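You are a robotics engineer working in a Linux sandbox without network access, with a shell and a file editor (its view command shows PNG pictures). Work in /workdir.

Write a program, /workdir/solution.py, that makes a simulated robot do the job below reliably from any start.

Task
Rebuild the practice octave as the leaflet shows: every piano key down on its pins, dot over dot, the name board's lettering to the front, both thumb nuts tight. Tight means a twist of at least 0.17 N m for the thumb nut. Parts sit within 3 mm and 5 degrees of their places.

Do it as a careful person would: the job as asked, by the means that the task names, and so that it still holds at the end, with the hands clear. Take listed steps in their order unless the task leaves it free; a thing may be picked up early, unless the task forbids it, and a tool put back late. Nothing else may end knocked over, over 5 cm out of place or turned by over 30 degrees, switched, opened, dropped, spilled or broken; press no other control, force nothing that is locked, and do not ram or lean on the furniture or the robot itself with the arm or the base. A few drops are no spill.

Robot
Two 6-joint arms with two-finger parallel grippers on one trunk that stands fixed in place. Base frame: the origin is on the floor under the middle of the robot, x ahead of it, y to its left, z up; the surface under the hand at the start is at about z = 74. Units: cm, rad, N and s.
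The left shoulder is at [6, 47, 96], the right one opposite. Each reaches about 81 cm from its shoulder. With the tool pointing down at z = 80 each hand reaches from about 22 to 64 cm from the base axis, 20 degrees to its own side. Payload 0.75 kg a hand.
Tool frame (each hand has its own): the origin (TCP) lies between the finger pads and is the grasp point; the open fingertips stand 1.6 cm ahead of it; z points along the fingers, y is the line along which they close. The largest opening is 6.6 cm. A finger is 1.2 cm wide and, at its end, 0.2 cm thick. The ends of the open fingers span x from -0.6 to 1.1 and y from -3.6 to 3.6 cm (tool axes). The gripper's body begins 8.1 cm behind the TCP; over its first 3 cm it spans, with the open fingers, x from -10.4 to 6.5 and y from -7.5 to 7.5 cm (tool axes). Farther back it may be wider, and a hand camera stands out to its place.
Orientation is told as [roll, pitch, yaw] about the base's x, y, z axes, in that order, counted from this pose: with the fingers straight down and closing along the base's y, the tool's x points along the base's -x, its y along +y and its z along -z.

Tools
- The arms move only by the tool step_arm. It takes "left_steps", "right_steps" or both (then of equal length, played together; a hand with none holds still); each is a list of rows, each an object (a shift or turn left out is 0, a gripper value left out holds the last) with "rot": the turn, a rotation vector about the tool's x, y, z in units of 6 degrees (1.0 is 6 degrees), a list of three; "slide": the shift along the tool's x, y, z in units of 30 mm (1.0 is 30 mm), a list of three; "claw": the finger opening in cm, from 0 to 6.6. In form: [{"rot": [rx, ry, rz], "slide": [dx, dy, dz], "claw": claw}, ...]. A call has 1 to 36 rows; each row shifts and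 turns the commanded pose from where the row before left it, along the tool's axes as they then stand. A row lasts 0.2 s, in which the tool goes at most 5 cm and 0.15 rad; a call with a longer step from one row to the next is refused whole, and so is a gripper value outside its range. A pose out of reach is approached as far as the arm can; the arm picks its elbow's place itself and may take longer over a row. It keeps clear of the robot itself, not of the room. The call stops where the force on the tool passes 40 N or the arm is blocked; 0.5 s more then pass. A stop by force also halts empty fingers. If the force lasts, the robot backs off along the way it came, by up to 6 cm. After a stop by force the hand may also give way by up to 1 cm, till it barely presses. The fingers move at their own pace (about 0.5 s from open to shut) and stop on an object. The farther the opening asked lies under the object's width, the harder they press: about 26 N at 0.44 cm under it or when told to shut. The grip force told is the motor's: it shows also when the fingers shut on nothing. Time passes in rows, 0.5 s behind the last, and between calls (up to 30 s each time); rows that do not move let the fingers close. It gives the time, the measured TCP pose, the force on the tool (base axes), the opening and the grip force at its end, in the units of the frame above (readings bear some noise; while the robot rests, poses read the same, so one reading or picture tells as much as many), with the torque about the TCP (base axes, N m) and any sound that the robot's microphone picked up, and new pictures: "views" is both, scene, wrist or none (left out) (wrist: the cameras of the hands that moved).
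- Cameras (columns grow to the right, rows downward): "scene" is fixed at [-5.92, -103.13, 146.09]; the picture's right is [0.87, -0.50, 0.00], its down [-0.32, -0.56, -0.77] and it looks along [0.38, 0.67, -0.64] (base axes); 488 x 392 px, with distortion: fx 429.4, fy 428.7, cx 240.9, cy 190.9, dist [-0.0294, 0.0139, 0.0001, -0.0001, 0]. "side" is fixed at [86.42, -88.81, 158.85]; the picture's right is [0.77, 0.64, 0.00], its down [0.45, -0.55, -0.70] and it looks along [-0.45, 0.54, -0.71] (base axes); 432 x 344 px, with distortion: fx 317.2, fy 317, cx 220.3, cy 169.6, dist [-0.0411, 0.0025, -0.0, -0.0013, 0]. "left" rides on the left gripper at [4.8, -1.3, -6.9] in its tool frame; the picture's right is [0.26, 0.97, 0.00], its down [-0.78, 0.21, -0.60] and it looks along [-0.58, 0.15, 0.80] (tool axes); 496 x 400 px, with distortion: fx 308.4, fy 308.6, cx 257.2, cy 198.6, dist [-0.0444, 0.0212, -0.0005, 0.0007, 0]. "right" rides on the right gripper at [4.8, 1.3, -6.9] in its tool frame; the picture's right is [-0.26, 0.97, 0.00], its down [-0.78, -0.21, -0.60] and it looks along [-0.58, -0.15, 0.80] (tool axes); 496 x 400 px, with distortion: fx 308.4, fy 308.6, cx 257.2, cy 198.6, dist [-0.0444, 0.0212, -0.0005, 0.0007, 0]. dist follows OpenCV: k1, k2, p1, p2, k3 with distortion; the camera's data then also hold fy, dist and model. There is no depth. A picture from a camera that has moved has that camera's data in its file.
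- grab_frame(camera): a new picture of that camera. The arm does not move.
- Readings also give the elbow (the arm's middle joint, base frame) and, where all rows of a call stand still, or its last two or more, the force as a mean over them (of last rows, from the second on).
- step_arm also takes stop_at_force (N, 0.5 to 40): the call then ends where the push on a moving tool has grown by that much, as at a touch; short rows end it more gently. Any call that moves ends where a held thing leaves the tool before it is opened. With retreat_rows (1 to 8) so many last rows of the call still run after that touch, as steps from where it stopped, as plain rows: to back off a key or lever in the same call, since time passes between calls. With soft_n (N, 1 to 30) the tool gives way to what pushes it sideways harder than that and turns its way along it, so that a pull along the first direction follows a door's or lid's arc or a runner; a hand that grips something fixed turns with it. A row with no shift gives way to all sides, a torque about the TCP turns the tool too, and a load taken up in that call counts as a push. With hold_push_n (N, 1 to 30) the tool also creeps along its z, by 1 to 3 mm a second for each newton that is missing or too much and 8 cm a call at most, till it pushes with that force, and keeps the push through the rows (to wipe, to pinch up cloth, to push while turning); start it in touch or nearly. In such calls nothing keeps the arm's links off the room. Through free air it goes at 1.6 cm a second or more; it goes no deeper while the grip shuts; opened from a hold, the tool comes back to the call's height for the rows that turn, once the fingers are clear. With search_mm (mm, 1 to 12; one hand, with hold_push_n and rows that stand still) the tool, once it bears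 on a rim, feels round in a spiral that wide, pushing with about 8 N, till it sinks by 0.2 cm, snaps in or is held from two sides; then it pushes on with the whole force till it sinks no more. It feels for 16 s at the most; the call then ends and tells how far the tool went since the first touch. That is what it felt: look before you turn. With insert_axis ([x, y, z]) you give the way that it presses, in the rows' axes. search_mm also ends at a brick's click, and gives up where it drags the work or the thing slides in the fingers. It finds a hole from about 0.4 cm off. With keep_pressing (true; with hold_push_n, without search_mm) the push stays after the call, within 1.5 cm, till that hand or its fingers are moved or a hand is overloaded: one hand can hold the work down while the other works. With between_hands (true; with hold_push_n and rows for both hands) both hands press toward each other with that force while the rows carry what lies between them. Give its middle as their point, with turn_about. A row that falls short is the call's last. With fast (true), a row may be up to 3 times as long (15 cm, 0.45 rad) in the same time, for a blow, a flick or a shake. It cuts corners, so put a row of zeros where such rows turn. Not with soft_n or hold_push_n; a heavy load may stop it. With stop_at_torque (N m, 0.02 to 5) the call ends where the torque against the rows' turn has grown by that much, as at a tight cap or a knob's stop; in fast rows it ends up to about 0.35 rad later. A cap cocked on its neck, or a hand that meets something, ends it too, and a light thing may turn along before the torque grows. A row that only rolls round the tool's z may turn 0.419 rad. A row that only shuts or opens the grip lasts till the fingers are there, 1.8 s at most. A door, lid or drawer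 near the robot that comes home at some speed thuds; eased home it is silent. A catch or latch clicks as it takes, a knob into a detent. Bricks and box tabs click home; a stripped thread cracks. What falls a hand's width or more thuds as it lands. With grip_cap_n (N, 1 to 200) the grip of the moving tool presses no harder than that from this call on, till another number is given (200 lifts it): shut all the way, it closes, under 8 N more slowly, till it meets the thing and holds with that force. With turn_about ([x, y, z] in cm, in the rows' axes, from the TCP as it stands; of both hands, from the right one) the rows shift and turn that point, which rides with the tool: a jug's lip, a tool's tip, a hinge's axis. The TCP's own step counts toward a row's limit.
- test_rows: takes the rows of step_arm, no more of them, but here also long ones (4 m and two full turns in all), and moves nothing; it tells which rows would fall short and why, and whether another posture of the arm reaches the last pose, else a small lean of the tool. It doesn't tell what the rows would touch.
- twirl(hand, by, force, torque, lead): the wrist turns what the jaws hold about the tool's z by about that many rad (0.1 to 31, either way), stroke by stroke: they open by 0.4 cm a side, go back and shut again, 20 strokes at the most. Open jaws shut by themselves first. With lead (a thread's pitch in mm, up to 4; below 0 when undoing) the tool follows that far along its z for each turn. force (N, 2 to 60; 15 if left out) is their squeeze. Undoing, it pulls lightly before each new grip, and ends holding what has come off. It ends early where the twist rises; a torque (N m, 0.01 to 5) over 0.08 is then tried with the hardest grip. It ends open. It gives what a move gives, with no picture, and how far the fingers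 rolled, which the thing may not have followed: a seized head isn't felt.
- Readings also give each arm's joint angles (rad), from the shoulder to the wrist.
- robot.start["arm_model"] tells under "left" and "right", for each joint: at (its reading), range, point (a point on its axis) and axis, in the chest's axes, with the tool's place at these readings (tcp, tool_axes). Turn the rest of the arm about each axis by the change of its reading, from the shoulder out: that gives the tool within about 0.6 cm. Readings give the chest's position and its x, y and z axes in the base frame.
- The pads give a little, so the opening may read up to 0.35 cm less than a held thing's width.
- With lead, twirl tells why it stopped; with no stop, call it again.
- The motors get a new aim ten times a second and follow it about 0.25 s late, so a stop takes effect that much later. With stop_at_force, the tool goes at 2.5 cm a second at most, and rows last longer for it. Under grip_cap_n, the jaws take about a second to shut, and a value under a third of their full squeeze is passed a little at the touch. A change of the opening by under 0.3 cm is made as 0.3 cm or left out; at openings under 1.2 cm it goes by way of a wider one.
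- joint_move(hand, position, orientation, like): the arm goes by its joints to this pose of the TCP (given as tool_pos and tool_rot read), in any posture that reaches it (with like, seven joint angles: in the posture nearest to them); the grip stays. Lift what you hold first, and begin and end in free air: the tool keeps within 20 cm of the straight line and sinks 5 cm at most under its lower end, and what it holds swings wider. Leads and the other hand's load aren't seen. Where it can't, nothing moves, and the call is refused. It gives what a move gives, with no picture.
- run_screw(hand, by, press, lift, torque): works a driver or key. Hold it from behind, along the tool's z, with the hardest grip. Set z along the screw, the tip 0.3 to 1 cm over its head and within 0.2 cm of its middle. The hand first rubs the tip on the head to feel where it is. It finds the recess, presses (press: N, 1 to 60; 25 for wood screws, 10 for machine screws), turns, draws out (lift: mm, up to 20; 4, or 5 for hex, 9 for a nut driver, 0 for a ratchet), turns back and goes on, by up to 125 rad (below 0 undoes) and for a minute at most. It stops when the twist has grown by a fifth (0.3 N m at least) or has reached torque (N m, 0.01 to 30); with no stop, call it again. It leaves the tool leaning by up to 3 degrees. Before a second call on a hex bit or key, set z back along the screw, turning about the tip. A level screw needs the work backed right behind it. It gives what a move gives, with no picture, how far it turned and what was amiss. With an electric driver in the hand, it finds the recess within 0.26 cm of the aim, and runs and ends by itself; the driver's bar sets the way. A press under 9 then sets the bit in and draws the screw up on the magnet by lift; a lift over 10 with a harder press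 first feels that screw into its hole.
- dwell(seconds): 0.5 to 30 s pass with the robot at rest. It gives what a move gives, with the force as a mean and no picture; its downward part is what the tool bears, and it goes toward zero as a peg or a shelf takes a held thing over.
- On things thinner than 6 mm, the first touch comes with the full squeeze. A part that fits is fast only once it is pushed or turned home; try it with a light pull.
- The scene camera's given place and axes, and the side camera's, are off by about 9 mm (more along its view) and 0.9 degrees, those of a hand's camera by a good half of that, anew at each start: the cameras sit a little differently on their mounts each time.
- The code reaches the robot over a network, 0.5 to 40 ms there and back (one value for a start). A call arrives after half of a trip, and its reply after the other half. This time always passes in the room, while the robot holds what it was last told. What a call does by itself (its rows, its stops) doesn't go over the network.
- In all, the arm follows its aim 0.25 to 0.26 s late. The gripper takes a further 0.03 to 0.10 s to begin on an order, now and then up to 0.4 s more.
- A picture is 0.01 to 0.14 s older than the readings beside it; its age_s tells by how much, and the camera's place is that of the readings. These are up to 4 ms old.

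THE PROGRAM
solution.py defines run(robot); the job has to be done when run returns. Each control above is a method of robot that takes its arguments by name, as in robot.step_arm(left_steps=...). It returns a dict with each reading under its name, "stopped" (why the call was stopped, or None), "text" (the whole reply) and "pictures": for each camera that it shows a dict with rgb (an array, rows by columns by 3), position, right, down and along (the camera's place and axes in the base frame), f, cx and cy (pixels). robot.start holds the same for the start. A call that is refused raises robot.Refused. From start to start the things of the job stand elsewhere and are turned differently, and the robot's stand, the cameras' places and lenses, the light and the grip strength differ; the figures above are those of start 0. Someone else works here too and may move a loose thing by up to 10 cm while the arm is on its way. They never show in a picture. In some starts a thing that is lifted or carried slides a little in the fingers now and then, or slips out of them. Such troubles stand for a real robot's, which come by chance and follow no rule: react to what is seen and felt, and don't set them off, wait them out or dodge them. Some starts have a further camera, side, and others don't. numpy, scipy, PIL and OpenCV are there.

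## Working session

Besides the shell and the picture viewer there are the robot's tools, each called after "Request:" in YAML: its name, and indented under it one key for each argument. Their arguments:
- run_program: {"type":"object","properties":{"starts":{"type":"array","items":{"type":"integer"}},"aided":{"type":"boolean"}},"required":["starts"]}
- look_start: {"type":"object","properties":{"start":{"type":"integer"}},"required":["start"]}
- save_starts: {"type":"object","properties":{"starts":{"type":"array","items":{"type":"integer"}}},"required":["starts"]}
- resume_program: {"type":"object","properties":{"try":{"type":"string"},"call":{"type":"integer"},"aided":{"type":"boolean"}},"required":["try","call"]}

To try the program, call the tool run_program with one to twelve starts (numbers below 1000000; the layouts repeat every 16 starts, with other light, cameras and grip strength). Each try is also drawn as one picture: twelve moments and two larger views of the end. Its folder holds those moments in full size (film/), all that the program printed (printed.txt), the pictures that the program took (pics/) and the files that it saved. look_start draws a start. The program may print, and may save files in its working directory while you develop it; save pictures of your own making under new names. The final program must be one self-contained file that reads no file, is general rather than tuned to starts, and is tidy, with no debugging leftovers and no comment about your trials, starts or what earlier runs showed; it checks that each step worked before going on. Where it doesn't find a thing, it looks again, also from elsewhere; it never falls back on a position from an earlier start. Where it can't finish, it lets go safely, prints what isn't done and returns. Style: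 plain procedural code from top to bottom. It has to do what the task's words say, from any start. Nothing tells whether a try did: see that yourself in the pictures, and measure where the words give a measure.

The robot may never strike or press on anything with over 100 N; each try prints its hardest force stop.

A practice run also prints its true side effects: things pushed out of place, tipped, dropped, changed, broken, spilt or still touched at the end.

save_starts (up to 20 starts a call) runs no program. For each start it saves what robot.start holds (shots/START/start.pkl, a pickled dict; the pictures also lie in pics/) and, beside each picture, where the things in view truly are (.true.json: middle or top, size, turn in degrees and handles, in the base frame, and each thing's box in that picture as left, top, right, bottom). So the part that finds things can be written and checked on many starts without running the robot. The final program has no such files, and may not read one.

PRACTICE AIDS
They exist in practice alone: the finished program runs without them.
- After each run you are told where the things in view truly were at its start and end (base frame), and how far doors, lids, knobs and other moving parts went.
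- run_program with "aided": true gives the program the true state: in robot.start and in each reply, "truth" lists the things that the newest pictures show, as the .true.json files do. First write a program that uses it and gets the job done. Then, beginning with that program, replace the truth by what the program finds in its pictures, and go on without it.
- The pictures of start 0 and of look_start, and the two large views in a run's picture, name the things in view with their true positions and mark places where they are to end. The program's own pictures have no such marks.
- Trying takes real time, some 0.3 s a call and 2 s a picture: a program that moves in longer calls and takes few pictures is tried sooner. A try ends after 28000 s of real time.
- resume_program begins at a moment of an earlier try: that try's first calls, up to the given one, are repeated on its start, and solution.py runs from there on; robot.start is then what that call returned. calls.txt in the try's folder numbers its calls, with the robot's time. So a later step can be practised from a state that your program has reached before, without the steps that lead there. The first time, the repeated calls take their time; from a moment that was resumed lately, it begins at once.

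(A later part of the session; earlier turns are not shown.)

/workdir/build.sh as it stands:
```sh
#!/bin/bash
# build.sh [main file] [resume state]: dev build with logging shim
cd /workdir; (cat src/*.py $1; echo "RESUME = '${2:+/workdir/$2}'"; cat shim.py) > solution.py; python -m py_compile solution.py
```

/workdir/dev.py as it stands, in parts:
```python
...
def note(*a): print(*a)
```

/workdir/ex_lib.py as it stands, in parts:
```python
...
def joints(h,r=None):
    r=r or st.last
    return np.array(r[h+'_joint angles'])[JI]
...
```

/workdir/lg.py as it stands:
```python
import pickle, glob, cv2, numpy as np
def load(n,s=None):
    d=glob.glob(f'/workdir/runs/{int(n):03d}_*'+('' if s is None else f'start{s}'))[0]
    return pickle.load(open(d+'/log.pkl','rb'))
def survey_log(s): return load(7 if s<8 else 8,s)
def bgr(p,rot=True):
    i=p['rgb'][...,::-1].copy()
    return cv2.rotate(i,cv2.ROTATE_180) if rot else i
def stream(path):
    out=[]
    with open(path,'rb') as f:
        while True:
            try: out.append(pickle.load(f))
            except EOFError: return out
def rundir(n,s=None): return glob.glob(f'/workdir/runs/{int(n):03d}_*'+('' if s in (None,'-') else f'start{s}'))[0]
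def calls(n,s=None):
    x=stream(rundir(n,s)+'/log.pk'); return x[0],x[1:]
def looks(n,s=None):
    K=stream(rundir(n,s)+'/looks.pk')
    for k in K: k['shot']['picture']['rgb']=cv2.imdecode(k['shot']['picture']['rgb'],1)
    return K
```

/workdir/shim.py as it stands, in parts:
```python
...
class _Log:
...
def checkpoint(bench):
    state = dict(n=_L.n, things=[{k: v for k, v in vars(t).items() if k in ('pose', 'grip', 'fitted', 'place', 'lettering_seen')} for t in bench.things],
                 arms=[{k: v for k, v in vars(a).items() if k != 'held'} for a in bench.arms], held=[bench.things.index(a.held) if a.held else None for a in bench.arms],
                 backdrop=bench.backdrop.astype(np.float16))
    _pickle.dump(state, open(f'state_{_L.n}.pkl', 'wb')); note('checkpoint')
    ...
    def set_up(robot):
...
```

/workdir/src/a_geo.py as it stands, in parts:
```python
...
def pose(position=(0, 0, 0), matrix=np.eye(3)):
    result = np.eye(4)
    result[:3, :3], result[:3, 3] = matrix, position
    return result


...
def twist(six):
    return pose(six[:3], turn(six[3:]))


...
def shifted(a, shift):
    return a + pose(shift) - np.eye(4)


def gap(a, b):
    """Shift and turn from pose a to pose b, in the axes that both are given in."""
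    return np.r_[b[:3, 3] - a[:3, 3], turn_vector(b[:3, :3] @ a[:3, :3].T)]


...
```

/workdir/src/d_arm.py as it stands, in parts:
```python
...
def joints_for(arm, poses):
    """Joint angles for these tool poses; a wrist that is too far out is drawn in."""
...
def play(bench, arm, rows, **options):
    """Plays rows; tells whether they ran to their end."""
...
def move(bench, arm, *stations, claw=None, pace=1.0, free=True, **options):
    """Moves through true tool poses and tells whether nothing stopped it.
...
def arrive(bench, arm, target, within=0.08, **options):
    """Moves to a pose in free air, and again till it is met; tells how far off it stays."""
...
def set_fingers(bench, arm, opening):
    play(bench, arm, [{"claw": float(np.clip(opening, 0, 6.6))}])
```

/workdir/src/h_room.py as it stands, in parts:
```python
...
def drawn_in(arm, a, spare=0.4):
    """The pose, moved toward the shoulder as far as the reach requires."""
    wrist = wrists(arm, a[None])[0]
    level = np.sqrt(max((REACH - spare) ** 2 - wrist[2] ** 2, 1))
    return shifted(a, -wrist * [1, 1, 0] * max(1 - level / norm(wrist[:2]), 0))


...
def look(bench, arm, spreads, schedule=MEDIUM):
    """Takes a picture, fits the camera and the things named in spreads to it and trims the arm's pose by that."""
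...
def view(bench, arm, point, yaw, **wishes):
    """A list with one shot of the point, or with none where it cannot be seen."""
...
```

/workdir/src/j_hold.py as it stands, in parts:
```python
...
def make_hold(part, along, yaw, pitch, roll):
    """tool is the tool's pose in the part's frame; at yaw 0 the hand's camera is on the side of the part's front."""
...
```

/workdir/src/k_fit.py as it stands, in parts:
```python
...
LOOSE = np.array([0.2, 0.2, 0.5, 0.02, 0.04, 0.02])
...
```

```bash
cd /workdir; cut -c1-420 runs/015_start11/notes.txt
```

```text
[479 t=0] [] [array([-0.01 , -0.003,  0.001,  0.035,  0.018,  0.039]), array([ 0.017, -0.004,  0.005, -0.029,  0.04 ,  0.088])] [ 26.109 -19.945]
[479 t=0] checkpoint
[479 t=0] == name board left 1.62 True
[481 t=816] sight name board left 0.25 0.24 145.0 [ 0.267 -0.183 -0.    -0.     0.    -0.007] [-0.064 -0.014 -0.052  0.002 -0.001  0.001]
[484 t=820] sight name board left 0.38 0.38 177.0 [ 0.07  -0.329 -0.    -0.    -0.     0.01 ] [ 0.003  0.045 -0.121  0.001 -0.001 -0.001]
[488 t=826] gripped 0.88 [ 0.03   0.009  0.048 -0.003 -0.004  0.002]
[490 t=828] inspect 0.59 0.0 130.0 0.0 0.0 [ 0.    -0.024 -0.027  0.003  0.003 -0.001] [0. 0. 0. 0. 0. 0.]
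[492 t=833] inspect 0.58 0.0 130.0 0.28 132.0 [ 0.     0.005  0.008  0.002 -0.002  0.001] [-0.131 -0.016 -0.073  0.003  0.001 -0.005]
[494 t=836] set down [ 0.005 -0.038  0.078 -0.003  0.    -0.   ] -1.1
[496 t=838] checkpoint
[496 t=838] == name board right 0.0 False
[499 t=850] sight name board right 0.48 0.49 143.0 [-0.465 -0.003  0.    -0.     0.    -0.011] [ 0.083  0.079  0.077 -0.    -0.002  0.003]
[501 t=852] sight name board right 0.67 0.46 178.0 [ 0.062  0.147 -0.     0.    -0.     0.003] [-0.132  0.009  0.067 -0.     0.001  0.001]
[505 t=857] gripped 0.88 [ 0.032 -0.052  0.04   0.001  0.     0.001]
[507 t=860] inspect 0.5 0.36 176.0 0.28 81.0 [ 0.158 -0.025 -0.161 -0.005 -0.008  0.001] [ 0.04   0.134  0.05  -0.001 -0.     0.001]
[510 t=870] inspect 0.52 0.42 171.0 0.15 35.0 [ 0.146 -0.011 -0.107 -0.002 -0.003 -0.001] [ 0.201 -0.195  0.037 -0.004 -0.003  0.   ]
[511 t=871] helper 0.35 0.23 95.0 0.42 277.0 [-0.324 -0.016  0.267  0.    -0.006 -0.   ] [-0.116 -0.001 -0.135  0.002  0.001 -0.001]
[513 t=874] inspect 0.51 0.43 178.0 0.17 51.0 [ 0.141  0.009 -0.176 -0.003  0.006 -0.001] [ 0.124 -0.189  0.049 -0.005 -0.001  0.   ]
[514 t=876] helper 0.38 0.29 100.0 0.43 263.0 [-0.133 -0.035  0.229 -0.001  0.001 -0.   ] [-0.121 -0.044 -0.155 -0.     0.    -0.002]
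[514 t=876] hover [ 0.019  0.063  3.123 -0.005 -0.003  0.002] -1.4
[515 t=878] down [ 0.043  0.085  1.992  0.003 -0.003  0.001] [-1.0, -0.6, -1.7]
[516 t=880] down [ 0.015  0.012  0.184  0.001 -0.001  0.001] [4.1, 3.7, -0.7]
[517 t=881] inspect 0.44 0.42 177.0 0.37 75.0 [ 0.048  0.001 -0.294  0.002 -0.016 -0.001] [ 0.014 -0.113  0.05  -0.002  0.005  0.002]
[518 t=883] helper 0.5 0.42 79.0 0.47 184.0 [-0.053  0.005  0.205  0.001  0.018 -0.002] [-0.119 -0.004 -0.137  0.002 -0.001 -0.001]
[518 t=883] threaded [ 0.063  0.02   0.125 -0.003  0.007  0.001] [3.0, 3.0, -0.7]
[524 t=898] checked 0.51 0.48 120.0 [ 0.115 -0.082 -0.159 -0.006  0.017  0.002]
[526 t=901] checked 0.58 0.24 172.0 [ 0.063  0.04  -0.131  0.002  0.032  0.005]
[526 t=901] checkpoint
[526 t=901] == rail right 0.45 False
[528 t=909] sight rail right 0.74 0.71 120.0 [-0.027 -0.042  0.     0.    -0.     0.001] [ 0.001 -0.085  0.149  0.     0.     0.   ]
[530 t=912] sight rail right 0.8 0.69 154.0 [ 0.068 -0.011  0.     0.    -0.    -0.   ] [ 0.006 -0.112  0.228 -0.001  0.     0.   ]
[532 t=914] gripped 1.68 [ 0.023  0.135 -0.029 -0.    -0.     0.001]
[534 t=917] inspect 0.74 0.61 154.0 0.0 0.0 [ 0.059  0.01   0.035 -0.     0.005 -0.001] [0. 0. 0. 0. 0. 0.]
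[538 t=932] inspect 0.68 0.67 73.0 0.17 34.0 [ 0.116  0.005 -0.006 -0.     0.006 -0.002] [ 0.101 -0.134  0.106 -0.001  0.001  0.003]
[539 t=934] helper 0.49 0.52 114.0 0.43 227.0 [ 0.017  0.008 -0.055 -0.    -0.008  0.001] [-0.043 -0.017 -0.079  0.002 -0.004  0.   ]
[541 t=936] inspect 0.74 0.65 67.0 0.22 39.0 [ 0.013 -0.008  0.057  0.     0.009 -0.001] [ 0.129 -0.138  0.047 -0.003  0.001  0.003]
[542 t=937] helper 0.61 0.6 121.0 0.45 222.0 [-0.013  0.012 -0.063 -0.001 -0.011  0.003] [-0.05  -0.035 -0.064  0.001 -0.003  0.   ]
[542 t=937] hover [-0.03   0.021  2.572  0.003 -0.004  0.003] -0.8
[543 t=939] down [-0.052  0.048  1.685  0.001 -0.002 -0.001] [-1.5, -1.4, -1.2]
[544 t=941] down [-0.065  0.026  0.16   0.001  0.003  0.003] [3.4, 2.4, -0.2]
[545 t=942] inspect 0.59 0.51 49.0 0.17 66.0 [-0.079 -0.014  0.015  0.     0.007 -0.002] [ 0.133 -0.109  0.071 -0.004  0.001  0.002]
[546 t=943] helper 0.44 0.43 153.0 0.44 178.0 [ 0.073 -0.011 -0.01  -0.001 -0.002  0.001] [-0.056 -0.015 -0.079  0.001 -0.005  0.002]
[546 t=943] threaded [-0.025  0.064  0.163 -0.003  0.002  0.002] [2.0, 2.1, -1.0]
[552 t=957] checked 0.51 0.52 134.0 [-0.035  0.025 -0.095 -0.007  0.001 -0.002]
[554 t=960] checked 0.55 0.55 165.0 [-0.052 -0.021 -0.044  0.003  0.001  0.001]
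[554 t=960] checkpoint
[554 t=960] == thumb nut right 0.0 False
[556 t=968] sight thumb nut right 0.51 0.47 100.0 [-0.076  0.081  0.    -0.     0.    -0.   ] [-0.073 -0.076  0.035  0.001 -0.001  0.001]
[558 t=970] sight thumb nut right 0.46 0.43 126.0 [ 0.048 -0.109  0.     0.     0.    -0.003] [-0.017 -0.1    0.137  0.001 -0.    -0.   ]
[560 t=972] gripped 2.2 [-0.05   0.038 -0.076  0.     0.003 -0.   ]
[562 t=975] inspect 0.34 0.3 111.0 0.31 53.0 [-0.059 -0.001 -0.039  0.    -0.004 -0.   ] [-0.06  -0.083 -0.047  0.001 -0.001  0.001]
[564 t=982] inspect 0.35 0.31 113.0 0.36 64.0 [-0.021 -0.001  0.026  0.     0.     0.   ] [ 0.011 -0.129  0.03   0.005 -0.002  0.002]
[566 t=984] inspect 0.3 0.24 110.0 0.37 59.0 [ 0.123 -0.006 -0.125 -0.    -0.024  0.   ] [ 0.004 -0.14   0.021  0.005 -0.001  0.001]
[567 t=986] hover [ 0.007 -0.045  1.264 -0.     0.     0.001] -1.9
[568 t=987] down [ 0.093 -0.004  0.712  0.001 -0.003  0.003] [9.0, 7.8, -0.4]
[569 t=988] inspect 0.47 0.43 110.0 0.37 65.0 [ 0.07  -0.006 -0.064 -0.    -0.025 -0.   ] [ 0.016 -0.183  0.015  0.004 -0.001  0.001]
[569 t=988] threaded [ 0.127  0.01   0.636  0.001 -0.029  0.003] [4.8, 4.1, -1.0]
[569 t=988] checkpoint
[570 t=1075]    ! fingers rolled: 5.096 strokes: 8
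[570 t=1075] [-0.045  0.231 -2.586 -0.098  0.023 -2.407]
[571 t=1095]    ! fingers rolled: 0.0 strokes: 0 stopped: the grip shut on nothing
[571 t=1095] [ 0.305  0.579 -1.903 -0.088  0.021 -2.403]
[572 t=1117]    ! fingers rolled: 0.052 strokes: 3 stopped: the arm has no room for the strokes
[572 t=1117] [ 0.317  0.66  -1.898 -0.092  0.049 -2.416]
[573 t=1165]    ! stopped: the force on the tool changed by as much as was asked; the commanded pose is now the measured one fingers rolled: 0.035 strokes: 2
[573 t=1165] [ 0.685  0.863 -2.491 -0.09   0.068 -2.426]
[578 t=1174] checked 0.55 0.56 78.0 [-0.031  0.041  0.543 -0.001 -0.013 -0.   ]
[580 t=1178] checked 0.46 0.47 82.0 [ 0.006 -0.004  0.515  0.    -0.011  0.   ]
[580 t=1178] checkpoint
[580 t=1178] == thumb nut right 1.7 True
[582 t=1182] sight thumb nut right 0.47 0.42 95.0 [ 0.058 -0.068  0.     0.    -0.    -0.002] [ 0.001 -0.093  0.072  0.001 -0.    -0.   ]
[586 t=1187] sight thumb nut right 0.53 0.48 117.0 [-0.035 -0.01   0.    -0.    -0.    -0.003] [-0.008 -0.13   0.125  0.001 -0.    -0.   ]
[588 t=1190] gripped 2.2 [-0.234 -0.028 -0.188  0.     0.007 -0.001]
[590 t=1192] inspect 0.42 0.35 101.0 0.0 0.0 [ 0.005  0.045  0.176 -0.006  0.007 -0.   ] [0. 0. 0. 0. 0. 0.]
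[592 t=1196] inspect 0.46 0.38 101.0 0.0 0.0 [ 0.002  0.028 -0.027 -0.004  0.002  0.   ] [0. 0. 0. 0. 0. 0.]
[594 t=1198] set down [ 0.065 -0.011  0.196 -0.001 -0.002  0.001] 2.0
[596 t=1201] checkpoint
[596 t=1201] == thumb nut right 0.0 False
[598 t=1206] sight thumb nut right 0.56 0.51 101.0 [ 0.095 -0.013  0.    -0.     0.     0.002] [-0.013 -0.021  0.032  0.001 -0.    -0.   ]
[600 t=1208] sight thumb nut right 0.45 0.39 119.0 [ 0.044  0.019  0.    -0.     0.     0.003] [-0.006 -0.067  0.098  0.001 -0.    -0.   ]
[602 t=1211] gripped 2.22 [ 0.01   0.065 -0.047 -0.     0.001  0.   ]
[604 t=1213] inspect 0.44 0.4 114.0 0.0 0.0 [ 0.037 -0.003  0.001  0.    -0.012 -0.   ] [0. 0. 0. 0. 0. 0.]
[606 t=1218] inspect 0.3 0.23 111.0 0.31 58.0 [-0.016 -0.002  0.021 -0.     0.001 -0.   ] [ 0.345  0.038  0.209  0.004 -0.002  0.009]
[609 t=1222] inspect 0.33 0.3 113.0 0.3 53.0 [ 0.035 -0.003 -0.035  0.    -0.006  0.   ] [ 0.312  0.034  0.191  0.004 -0.001  0.01 ]
[609 t=1222] hover [ 0.065 -0.04   1.312  0.001 -0.008 -0.   ] -1.4
[610 t=1224] down [ 0.054 -0.044  0.664 -0.001 -0.002 -0.001] [0.3, 0.1, -1.6]
[611 t=1224] inspect 0.5 0.51 113.0 0.29 55.0 [-0.001  0.001  0.002  0.    -0.002  0.   ] [0.284 0.017 0.165 0.002 0.001 0.011]
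[611 t=1224] threaded [ 0.042 -0.049  0.683  0.002 -0.005 -0.001] [3.1, 1.1, -1.9]
[611 t=1224] checkpoint
[612 t=1285]    ! fingers rolled: 17.296 strokes: 7
[612 t=1285] [-0.075 -0.107  0.644 -0.029  0.001 -2.371]
[613 t=1348]    ! fingers rolled: 12.566 strokes: 7
[613 t=1348] [-0.105 -0.14   0.555 -0.035 -0.    -2.378]
[614 t=1425]    ! fingers rolled: 7.348 strokes: 9
[614 t=1425] [-0.052 -0.095  0.638 -0.046  0.024 -2.608]
[615 t=1460]    ! fingers rolled: 1.344 strokes: 4 stopped: the arm has no room for the strokes
[615 t=1460] [-0.06  -0.088  0.701 -0.051  0.029 -2.691]
[620 t=1471] checked 0.53 0.55 78.0 [-0.038 -0.032  0.023  0.    -0.009 -0.   ]
[622 t=1473] checked 0.48 0.46 79.0 [-0.005 -0.046  0.036  0.002  0.    -0.   ]
[623 t=1476] cpu 17.14
```

View /workdir/runs/015_start11/film.png

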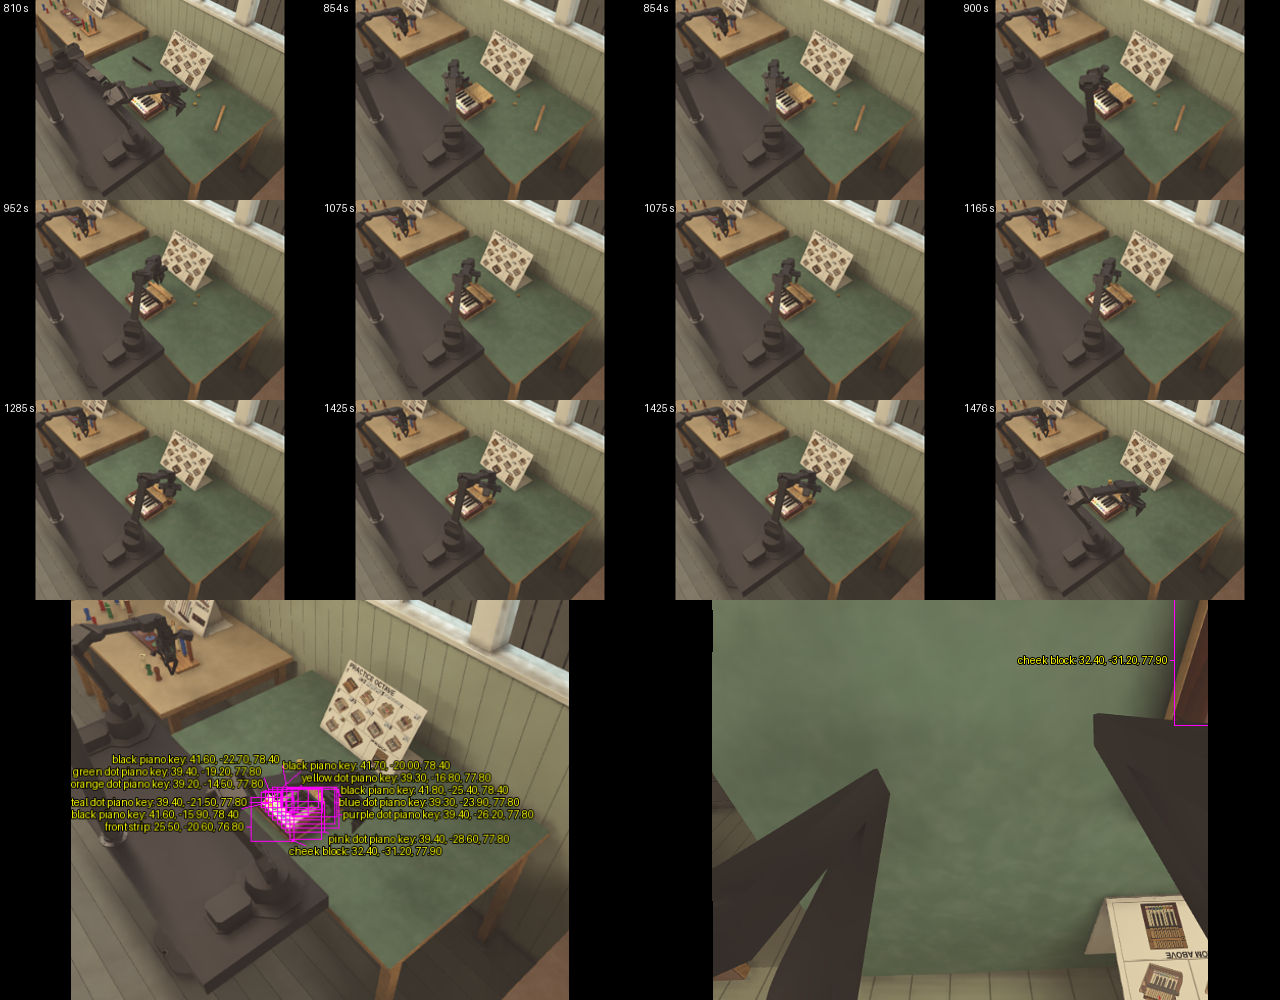

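```bash
cd /workdir; python - <<'EOF'
from lg import *
s,L=calls(15,11)
for e in L:
    if e['name']=='twirl' or e['n'] in (569,611):
        r=e['r']; print(e['n'], e['args'] if e['name']=='twirl' else '', r['time_s'], r['right_tool_pos'], r['right_tool_rot'], r['right_contact_force'], r['right_moment'], r['right_grip_width'], r['right_joint angles'], r['stopped'])
print([e['r'] for e in L if e['name']=='twirl'][0]['text'])
print([k for k in [e['r'] for e in L if e['name']=='twirl'][0]])
EOF
python lk.py 15 11 "[518,546,569,580,611,622]" 1.1 3
```

```text
569  987.9 [47.62, -8.95, 83.6] [-0.016, -0.017, 0.091] [4.8, 4.1, -1.0] [0.03, 0.07, 0.02] 2.2 [0.749, 0.89, 0.0, 0.906, -0.023, 1.342, 0.663] None
570 {'hand': 'right', 'by': 31, 'force': 15, 'torque': 0.25, 'lead': 1.0} 1075.3 [47.65, -8.75, 80.35] [-0.007, 0.003, -2.32] [1.8, 3.7, 3.7] [-0.15, 0.12, -0.03] 6.56 [0.74, 0.939, 0.0, 0.922, 0.007, 1.278, 3.058] None
571 {'hand': 'right', 'by': 31, 'force': 15, 'torque': 0.25, 'lead': 1.0} 1095.2 [47.98, -8.4, 81.04] [-0.002, 0.01, -2.316] [-3.7, -2.4, 1.3] [-0.1, -0.18, -0.01] 1.8 [0.742, 0.944, 0.0, 0.887, 0.002, 1.299, 3.058] the grip shut on nothing
572 {'hand': 'right', 'by': 31, 'force': 15, 'torque': 0.25, 'lead': 1.0} 1116.6 [48.01, -8.37, 81.03] [-0.023, 0.016, -2.33] [-7.1, -6.5, 0.0] [0.09, -0.37, 0.03] 1.8 [0.735, 0.944, 0.0, 0.887, 0.024, 1.295, 3.058] the arm has no room for the strokes
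573 {'hand': 'right', 'by': 31, 'force': 15, 'torque': 0.25, 'lead': 1.0} 1164.6 [48.38, -8.2, 80.43] [-0.035, 0.023, -2.341] [-3.8, -3.1, 2.1] [-0.03, -0.26, -0.05] 6.56 [0.728, 0.967, 0.0, 0.866, 0.038, 1.288, 3.058] the force on the tool changed by as much as was asked; the commanded pose is now the measured one
611  1224.5 [47.34, -30.86, 83.52] [-0.028, -0.011, 0.082] [3.1, 1.1, -1.9] [-0.1, 0.07, 0.02] 2.22 [0.386, 0.482, 0.0, 1.665, -0.035, 0.995, 0.323] None
612 {'hand': 'right', 'by': 31, 'force': 15, 'torque': 0.25, 'lead': 1.0} 1284.8 [47.42, -30.85, 83.48] [0.029, -0.005, -2.288] [-0.8, -0.8, -0.4] [0.08, -0.18, -0.04] 3.56 [0.386, 0.482, 0.0, 1.669, -0.035, 0.984, 2.691] None
613 {'hand': 'right', 'by': 31, 'force': 15, 'torque': 0.25, 'lead': 1.0} 1348.0 [47.4, -30.88, 83.39] [0.028, -0.01, -2.295] [1.9, 0.6, -1.1] [0.05, -0.07, 0.05] 3.54 [0.386, 0.483, 0.0, 1.665, -0.035, 0.988, 2.7] None
614 {'hand': 'right', 'by': 31, 'force': 15, 'torque': 0.25, 'lead': 1.0} 1424.8 [47.48, -30.9, 83.46] [0.012, -0.003, -2.526] [2.5, 2.5, -0.6] [0.0, -0.06, -0.02] 3.56 [0.375, 0.487, 0.0, 1.658, -0.014, 0.997, 2.908] None
615 {'hand': 'right', 'by': 31, 'force': 15, 'torque': 0.25, 'lead': 1.0} 1459.9 [47.48, -30.91, 83.52] [0.009, -0.003, -2.609] [-0.2, 0.0, 0.3] [0.03, -0.17, 0.07] 2.4 [0.374, 0.487, 0.0, 1.655, -0.01, 1.0, 2.986] the arm has no room for the strokes
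time_s: 1075.3
left_tool_pos: [30.93, 52.3, 99.19]
left_tool_rot: [0.04, -0.028, -0.134]
left_contact_force: [-0.7, -0.2, -0.2]
left_mean force: [-0.17, 0.06, 0.07]
left_moment: [0.01, 0.03, 0.04]
left_grip_width: 6.6
left_grasp_force: 0.1
left_joint angles: [-0.187, -0.342, 0.0, 2.152, -0.03, 1.293, -0.314]
left_elbow: [1.61, 46.18, 126.3]
right_tool_pos: [47.65, -8.75, 80.35]
right_tool_rot: [-0.007, 0.003, -2.32]
right_contact_force: [1.8, 3.7, 3.7]
right_mean force: [-4.38, -1.03, 4.64]
right_moment: [-0.15, 0.12, -0.03]
right_grip_width: 6.56
right_grasp_force: 0.1
right_joint angles: [0.74, 0.939, 0.0, 0.922, 0.007, 1.278, 3.058]
right_elbow: [26.52, -28.3, 108.89]
chest position: [-0.01, -0.0, 96.0]
chest axes: [[1.0, 0.0, 0.0001], [0.0, 1.0, 0.0], [-0.0001, 0.0, 1.0]]
fingers rolled: 5.096
strokes: 8
['stopped', 'text', 'time_s', 'left_tool_pos', 'left_tool_rot', 'left_contact_force', 'left_mean force', 'left_moment', 'left_grip_width', 'left_grasp_force', 'left_joint angles', 'left_elbow', 'right_tool_pos', 'right_tool_rot', 'right_contact_force', 'right_mean force', 'right_moment', 'right_grip_width', 'right_grasp_force', 'right_joint angles', 'right_elbow', 'chest position', 'chest axes', 'fingers rolled', 'strokes', 'pictures']
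```

View /workdir/tmp/a.png

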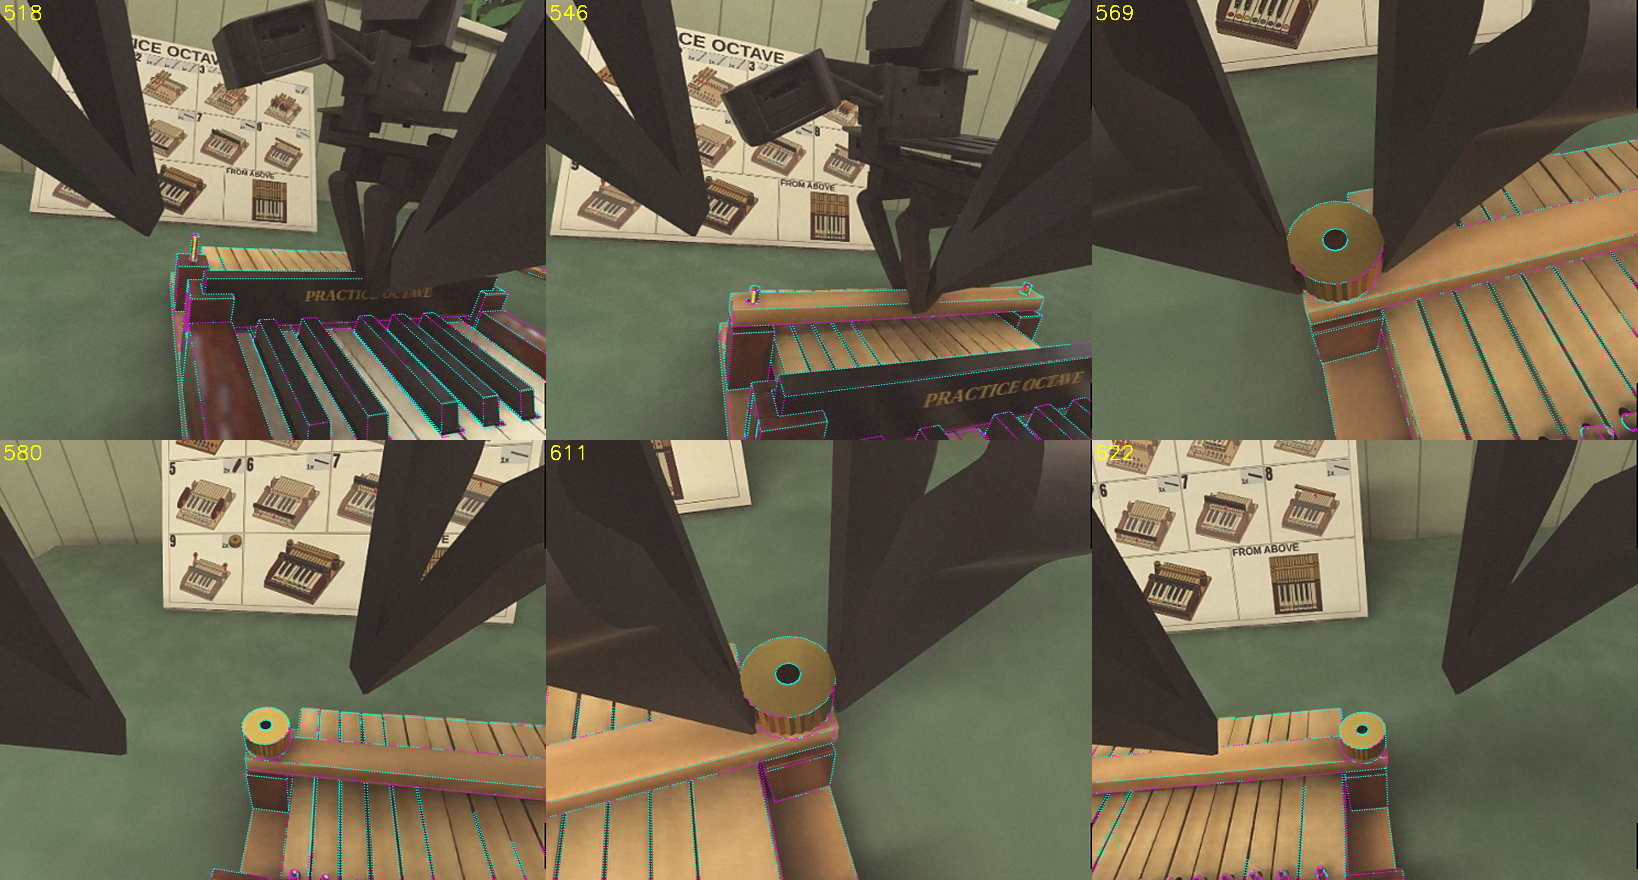

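```bash
cd /workdir
cat > ex_nut.py <<'EOF'


def wound(arm, a, angle):
    return a @ twist(np.r_[0, 0, 0, Z * (angle - joints_for(arm, a)[0, 5])])


def run(robot):
    bench = set_up(robot)
    arm = [a for a in bench.arms if a.held][0]
    part = arm.held
    place = bench.frame.pose @ part.place
    hold = make_hold(part, 0, 0, 0, 0)
    def state(tag):
        r = bench.reply
        note(tag, 'j5', round(arm.joints[5], 3), 'off', gap(place @ hold.tool, arm.pose)[:3], 'F', r[arm.side + '_contact_force'], 'M', r[arm.side + '_moment'], arm.opening, r[arm.side + '_grasp_force'])
    height = 0.45
    for stroke in range(12):
        ended = move(bench, arm, wound(arm, shifted(place, Z * (height - 0.07)) @ hold.tool, 2.3), pace=1.25, free=False, stop_at_torque=0.12)
        state('turned')
        if not ended: break
        arm.held = part.holder = None
        set_fingers(bench, arm, 3.6)
        move(bench, arm, wound(arm, shifted(place, Z * (height)) @ hold.tool, -2.3), pace=1.25)
        part.pose = shifted(place, Z * height)
        m = look(bench, arm, {part: np.array([0.03, 0.03, 0.2, 0.01, 0.01, 1e-3])})[part]
        height = part.pose[2, 3] - place[2, 3]
        note('nut', gap(place, part.pose), m.overall, m.count)
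        arrive(bench, arm, wound(arm, shifted(place, Z * (height)) @ hold.tool, -2.3), 0.1)
        set_fingers(bench, arm, 0)
        state('gripped')
    checkpoint(bench)
    for step in range(25):
        play(bench, arm, [{'rot': [0, 0, 0.04 / np.radians(6)]}, {}])
        state('step')
        if abs(bench.reply[arm.side + '_moment'][2]) > 0.5: break
    set_fingers(bench, arm, 4)
    state('open')
    arm.aim = arm.read
    move(bench, arm, drawn_in(arm, shifted(arm.pose, Z * 5)))
    view(bench, arm, place[:3, 3], 0, distance=19, slant=0.7)
EOF
./build.sh ex_nut.py runs/015_start11/state_569.pkl
```

```text
(no output)
```

Request:
resume_program:
  try: "015_start11"
  call: 569

```text
start 11: the program ran to its end; ended at 1226 s after 88 calls; force stops 0; side effects: none; picture: runs/016_start11/film.png
truly, at the start (base frame, cm): red dot piano key middle [39.0, -41.7, 74.9], turned -89.0 degrees; orange dot piano key middle [37.8, 13.5, 74.9], turned -92.0 degrees; yellow dot piano key middle [36.2, -52.4, 74.9], turned -94.0 degrees; green dot piano key middle [38.5, -3.2, 74.9], turned -96.0 degrees; teal dot piano key middle [42.7, 21.4, 74.9], turned 87.0 degrees; blue dot piano key middle [36.3, -64.4, 74.9], turned -96.0 degrees; purple dot piano key middle [35.3, 6.7, 74.9], turned -90.0 degrees; pink dot piano key middle [39.3, -46.1, 74.9], turned -91.0 degrees; black piano key middle [39.4, 17.2, 75.5], turned -90.0 degrees; black piano key middle [37.4, 3.1, 75.5], turned -90.0 degrees; black piano key middle [49.2, -36.2, 75.5], turned -92.0 degrees; black piano key middle [33.4, -58.3, 75.5], turned -97.0 degrees; black piano key middle [38.0, 27.8, 75.5], turned -90.0 degrees; cheek block middle [58.3, -8.3, 76.2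], turned -171.0 degrees; cheek block middle [62.4, -30.8, 76.2], turned -100.0 degrees; front strip middle [42.3, 33.9, 75.1], turned -174.0 degrees
truly, at the end (base frame, cm): red dot piano key middle [39.5, -11.8, 77.8], turned -90.0 degrees; orange dot piano key middle [39.5, -14.1, 77.8], turned -90.0 degrees; yellow dot piano key middle [39.6, -16.5, 77.8], turned -90.0 degrees; green dot piano key middle [39.6, -18.8, 77.8], turned -90.0 degrees; teal dot piano key middle [39.6, -21.2, 77.8], turned -90.0 degrees; blue dot piano key middle [39.5, -23.5, 77.8], turned -90.0 degrees; purple dot piano key middle [39.6, -25.9, 77.8], turned -90.0 degrees; pink dot piano key middle [39.5, -28.2, 77.8], turned -90.0 degrees; black piano key middle [41.9, -19.7, 78.4], turned -90.0 degrees; black piano key middle [41.8, -22.3, 78.4], turned -90.0 degrees; black piano key middle [41.9, -25.1, 78.4], turned -90.0 degrees; black piano key middle [41.9, -12.7, 78.4], turned -90.0 degrees; black piano key middle [41.8, -15.6, 78.4], turned -90.0 degrees; cheek block middle [32.4, -9.3, 77.9], turned -90.0 degrees; cheek block middle [32.6, -30.8, 77.9], turned -90.0 degrees; front strip middle [25.8, -20.1, 76.8], turned -90.0 degrees
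```

```bash
cd /workdir; cut -c1-200 runs/016_start11/notes.txt; grep -c . runs/016_start11/calls.txt; tail -3 runs/016_start11/calls.txt | cut -c1-200
```

```text
[570 t=992] turned j5 2.26 off [ 0.002 -0.097  0.525] F [-9.7, -8.6, -1.7] M [0.19, -0.11, 0.01] 2.2 33.2
[573 t=1001] nut [-0.001 -0.016  0.608  0.001  0.001  0.   ] 0.27 138.0
[577 t=1006] gripped j5 -2.34 off [ 0.003 -0.021  0.585] F [-2.2, -2.1, -0.1] M [0.12, -0.16, 0.03] 2.2 33.1
[578 t=1018] turned j5 2.26 off [-0.016  0.026  0.513] F [0.9, 1.3, 0.1] M [-0.03, -0.11, 0.07] 2.2 33.2
[581 t=1027] nut [ 0.    -0.011  0.541  0.002  0.    -0.   ] 0.28 136.0
[583 t=1030] gripped j5 -2.34 off [ 0.027 -0.032  0.575] F [6.3, 6.5, 0.2] M [-0.29, 0.16, 0.0] 2.22 32.5
[584 t=1042] turned j5 2.26 off [-0.023  0.05   0.518] F [5.3, 5.6, -0.1] M [-0.3, 0.02, 0.02] 2.2 33.6
[587 t=1051] nut [ 0.002 -0.014  0.465  0.002  0.001  0.   ] 0.28 138.0
[589 t=1054] gripped j5 -2.35 off [-0.071  0.014  0.316] F [10.2, 10.9, 3.6] M [-0.4, 0.17, -0.03] 2.2 33.3
[590 t=1063] turned j5 2.25 off [ 0.029 -0.108  0.252] F [9.6, 7.7, 2.9] M [-0.15, 0.14, 0.08] 2.2 33.0
[593 t=1073] nut [ 0.002 -0.012  0.392  0.002  0.    -0.   ] 0.31 141.0
[595 t=1075] gripped j5 -2.35 off [-0.026 -0.009  0.361] F [5.8, 5.9, 0.3] M [0.01, 0.15, -0.04] 2.2 33.1
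[596 t=1086] turned j5 2.26 off [-0.026 -0.04   0.299] F [4.7, 4.8, -0.1] M [-0.13, -0.15, 0.01] 2.2 33.4
[599 t=1096] nut [ 0.001 -0.009  0.323  0.001  0.     0.   ] 0.3 140.0
[601 t=1099] gripped j5 -2.34 off [ 0.005 -0.004  0.356] F [6.8, 6.2, 0.0] M [-0.13, 0.21, -0.01] 2.2 33.1
[602 t=1110] turned j5 2.25 off [-0.046 -0.003  0.357] F [-8.9, -8.8, -2.7] M [0.22, -0.33, 0.06] 2.2 32.8
[605 t=1120] nut [ 0.002 -0.007  0.249  0.001  0.001  0.   ] 0.29 138.0
[607 t=1122] gripped j5 -2.34 off [-0.056 -0.011  0.349] F [-0.7, -1.7, 0.2] M [0.12, -0.01, -0.01] 2.2 33.1
[608 t=1134] turned j5 2.26 off [ 0.005 -0.063  0.296] F [-2.6, -4.2, -1.0] M [0.09, -0.15, 0.02] 2.2 33.5
[611 t=1143] nut [ 0.003 -0.012  0.173  0.001  0.     0.   ] 0.29 138.0
[613 t=1146] gripped j5 -2.34 off [-0.064  0.009  0.131] F [-1.9, -1.8, 0.0] M [0.22, 0.02, 0.0] 2.2 32.4
[614 t=1158] turned j5 2.25 off [-0.033 -0.033  0.08 ] F [5.5, 5.3, 0.1] M [-0.13, -0.03, 0.08] 2.2 32.9
[617 t=1168] nut [ 0.001 -0.011  0.095  0.001  0.001 -0.   ] 0.3 142.0
[619 t=1170] gripped j5 -2.34 off [-0.071 -0.013  0.123] F [-2.6, -2.2, -0.2] M [0.07, -0.18, -0.01] 2.2 33.1
[620 t=1179] turned j5 2.26 off [-0.031 -0.084  0.081] F [-1.7, -1.7, -1.2] M [0.06, -0.25, 0.03] 2.2 33.7
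[623 t=1188] nut [ 0.003 -0.009  0.022  0.001  0.001  0.   ] 0.28 142.0
[627 t=1194] gripped j5 -2.34 off [-0.076 -0.001  0.06 ] F [-3.2, -2.7, 0.2] M [0.07, -0.18, 0.0] 2.2 32.7
[628 t=1195]    ! stopped in row 3 (right hand): the torque grew by the amount asked; the commanded pose is now the measured one
[628 t=1195] turned j5 -2.15 off [-0.085 -0.001  0.051] F [-7.5, -5.3, 0.9] M [0.03, -0.19, -0.23] 2.2 32.9
[628 t=1195] checkpoint
[629 t=1196] step j5 -2.14 off [-0.095  0.007  0.058] F [-6.1, -6.6, 0.8] M [0.21, -0.09, 0.21] 2.2 33.4
[630 t=1197] step j5 -2.11 off [-0.105  0.017  0.058] F [-9.9, -9.2, 0.2] M [0.12, -0.15, 0.32] 2.2 33.2
[631 t=1198] step j5 -2.07 off [-0.075  0.016  0.046] F [6.5, 6.1, 4.6] M [-0.24, 0.27, 0.29] 2.22 33.5
[632 t=1199] step j5 -2.03 off [-0.085  0.017  0.058] F [-2.3, -2.1, -0.3] M [0.08, -0.15, 0.34] 2.22 33.2
[633 t=1200] step j5 -1.99 off [-0.096  0.017  0.057] F [-10.8, -9.8, 0.4] M [0.12, -0.21, 0.42] 2.22 32.9
[634 t=1201] step j5 -1.95 off [-0.065  0.026  0.056] F [5.4, 5.0, 3.1] M [-0.26, 0.3, 0.39] 2.24 33.0
[635 t=1202] step j5 -1.92 off [-0.065  0.016  0.057] F [-2.1, -0.7, -0.7] M [0.15, -0.17, 0.44] 2.24 32.9
[636 t=1203] step j5 -1.88 off [-0.055  0.016  0.057] F [-2.5, -3.2, -0.9] M [0.12, 0.05, 0.45] 2.24 33.3
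[637 t=1204] step j5 -1.83 off [-0.036 -0.004  0.066] F [0.7, -0.8, 0.6] M [-0.04, 0.11, 0.45] 2.26 32.6
[638 t=1204] step j5 -1.79 off [ 0.014 -0.005  0.054] F [-1.0, -1.7, 0.0] M [-0.03, 0.12, 0.38] 2.28 33.4
[639 t=1206] step j5 -1.75 off [ 0.045 -0.024  0.056] F [-7.9, -9.1, 0.1] M [0.24, -0.16, 0.38] 2.3 32.7
[640 t=1206] step j5 -1.71 off [ 0.064 -0.074  0.045] F [-7.9, -9.8, -0.1] M [0.24, -0.23, 0.37] 2.32 33.0
[641 t=1207] step j5 -1.67 off [ 0.094 -0.103  0.047] F [-0.5, -1.8, 1.1] M [0.02, -0.24, 0.41] 2.32 33.4
[642 t=1208] step j5 -1.63 off [ 0.134 -0.144  0.065] F [2.0, -0.3, 0.2] M [0.17, -0.07, 0.29] 2.34 33.0
[643 t=1209] step j5 -1.59 off [ 0.153 -0.182  0.067] F [-8.5, -10.2, 0.0] M [0.1, -0.38, 0.33] 2.36 32.9
[644 t=1210] step j5 -1.53 off [ 0.204 -0.271  0.038] F [6.7, 3.2, 4.7] M [-0.07, -0.07, 0.03] 2.32 32.6
[645 t=1211] step j5 -1.49 off [ 0.203 -0.321  0.038] F [-2.5, -5.2, 0.3] M [0.18, -0.15, 0.12] 2.3 33.2
[646 t=1212] step j5 -1.44 off [ 0.233 -0.382  0.016] F [9.6, 5.7, 5.5] M [-0.09, 0.16, -0.01] 2.24 33.4
[647 t=1213] step j5 -1.41 off [ 0.232 -0.431  0.017] F [0.4, -1.9, 1.9] M [-0.02, -0.15, 0.07] 2.22 33.4
[648 t=1214] step j5 -1.38 off [ 0.242 -0.49   0.029] F [2.4, -1.7, 2.9] M [-0.02, -0.19, 0.09] 2.2 32.5
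[649 t=1215] step j5 -1.33 off [ 0.241 -0.541  0.028] F [-3.9, -7.9, 1.9] M [0.15, -0.06, 0.13] 2.18 32.4
[650 t=1216] step j5 -1.3 off [ 0.251 -0.56   0.038] F [-4.7, -7.9, 1.4] M [0.05, -0.3, 0.21] 2.16 33.1
[651 t=1217] step j5 -1.26 off [ 0.26  -0.61   0.028] F [3.1, -1.5, 5.9] M [-0.08, 0.05, 0.29] 2.16 32.5
[652 t=1218] step j5 -1.23 off [ 0.23  -0.649  0.03 ] F [1.2, -2.4, 5.7] M [-0.01, -0.1, 0.33] 2.16 32.9
[653 t=1218] step j5 -1.19 off [ 0.23  -0.678  0.03 ] F [1.4, -3.0, 5.6] M [-0.03, -0.15, 0.32] 2.16 33.3
[654 t=1219] open j5 -1.17 off [-0.045 -0.081  0.   ] F [-2.1, -1.8, -0.6] M [0.05, 0.01, 0.01] 3.96 0.0
[657 t=1226] cpu 4.76
657
655 1221.1 s step_arm
656 1225.7 s step_arm
657 1226.4 s step_arm
```

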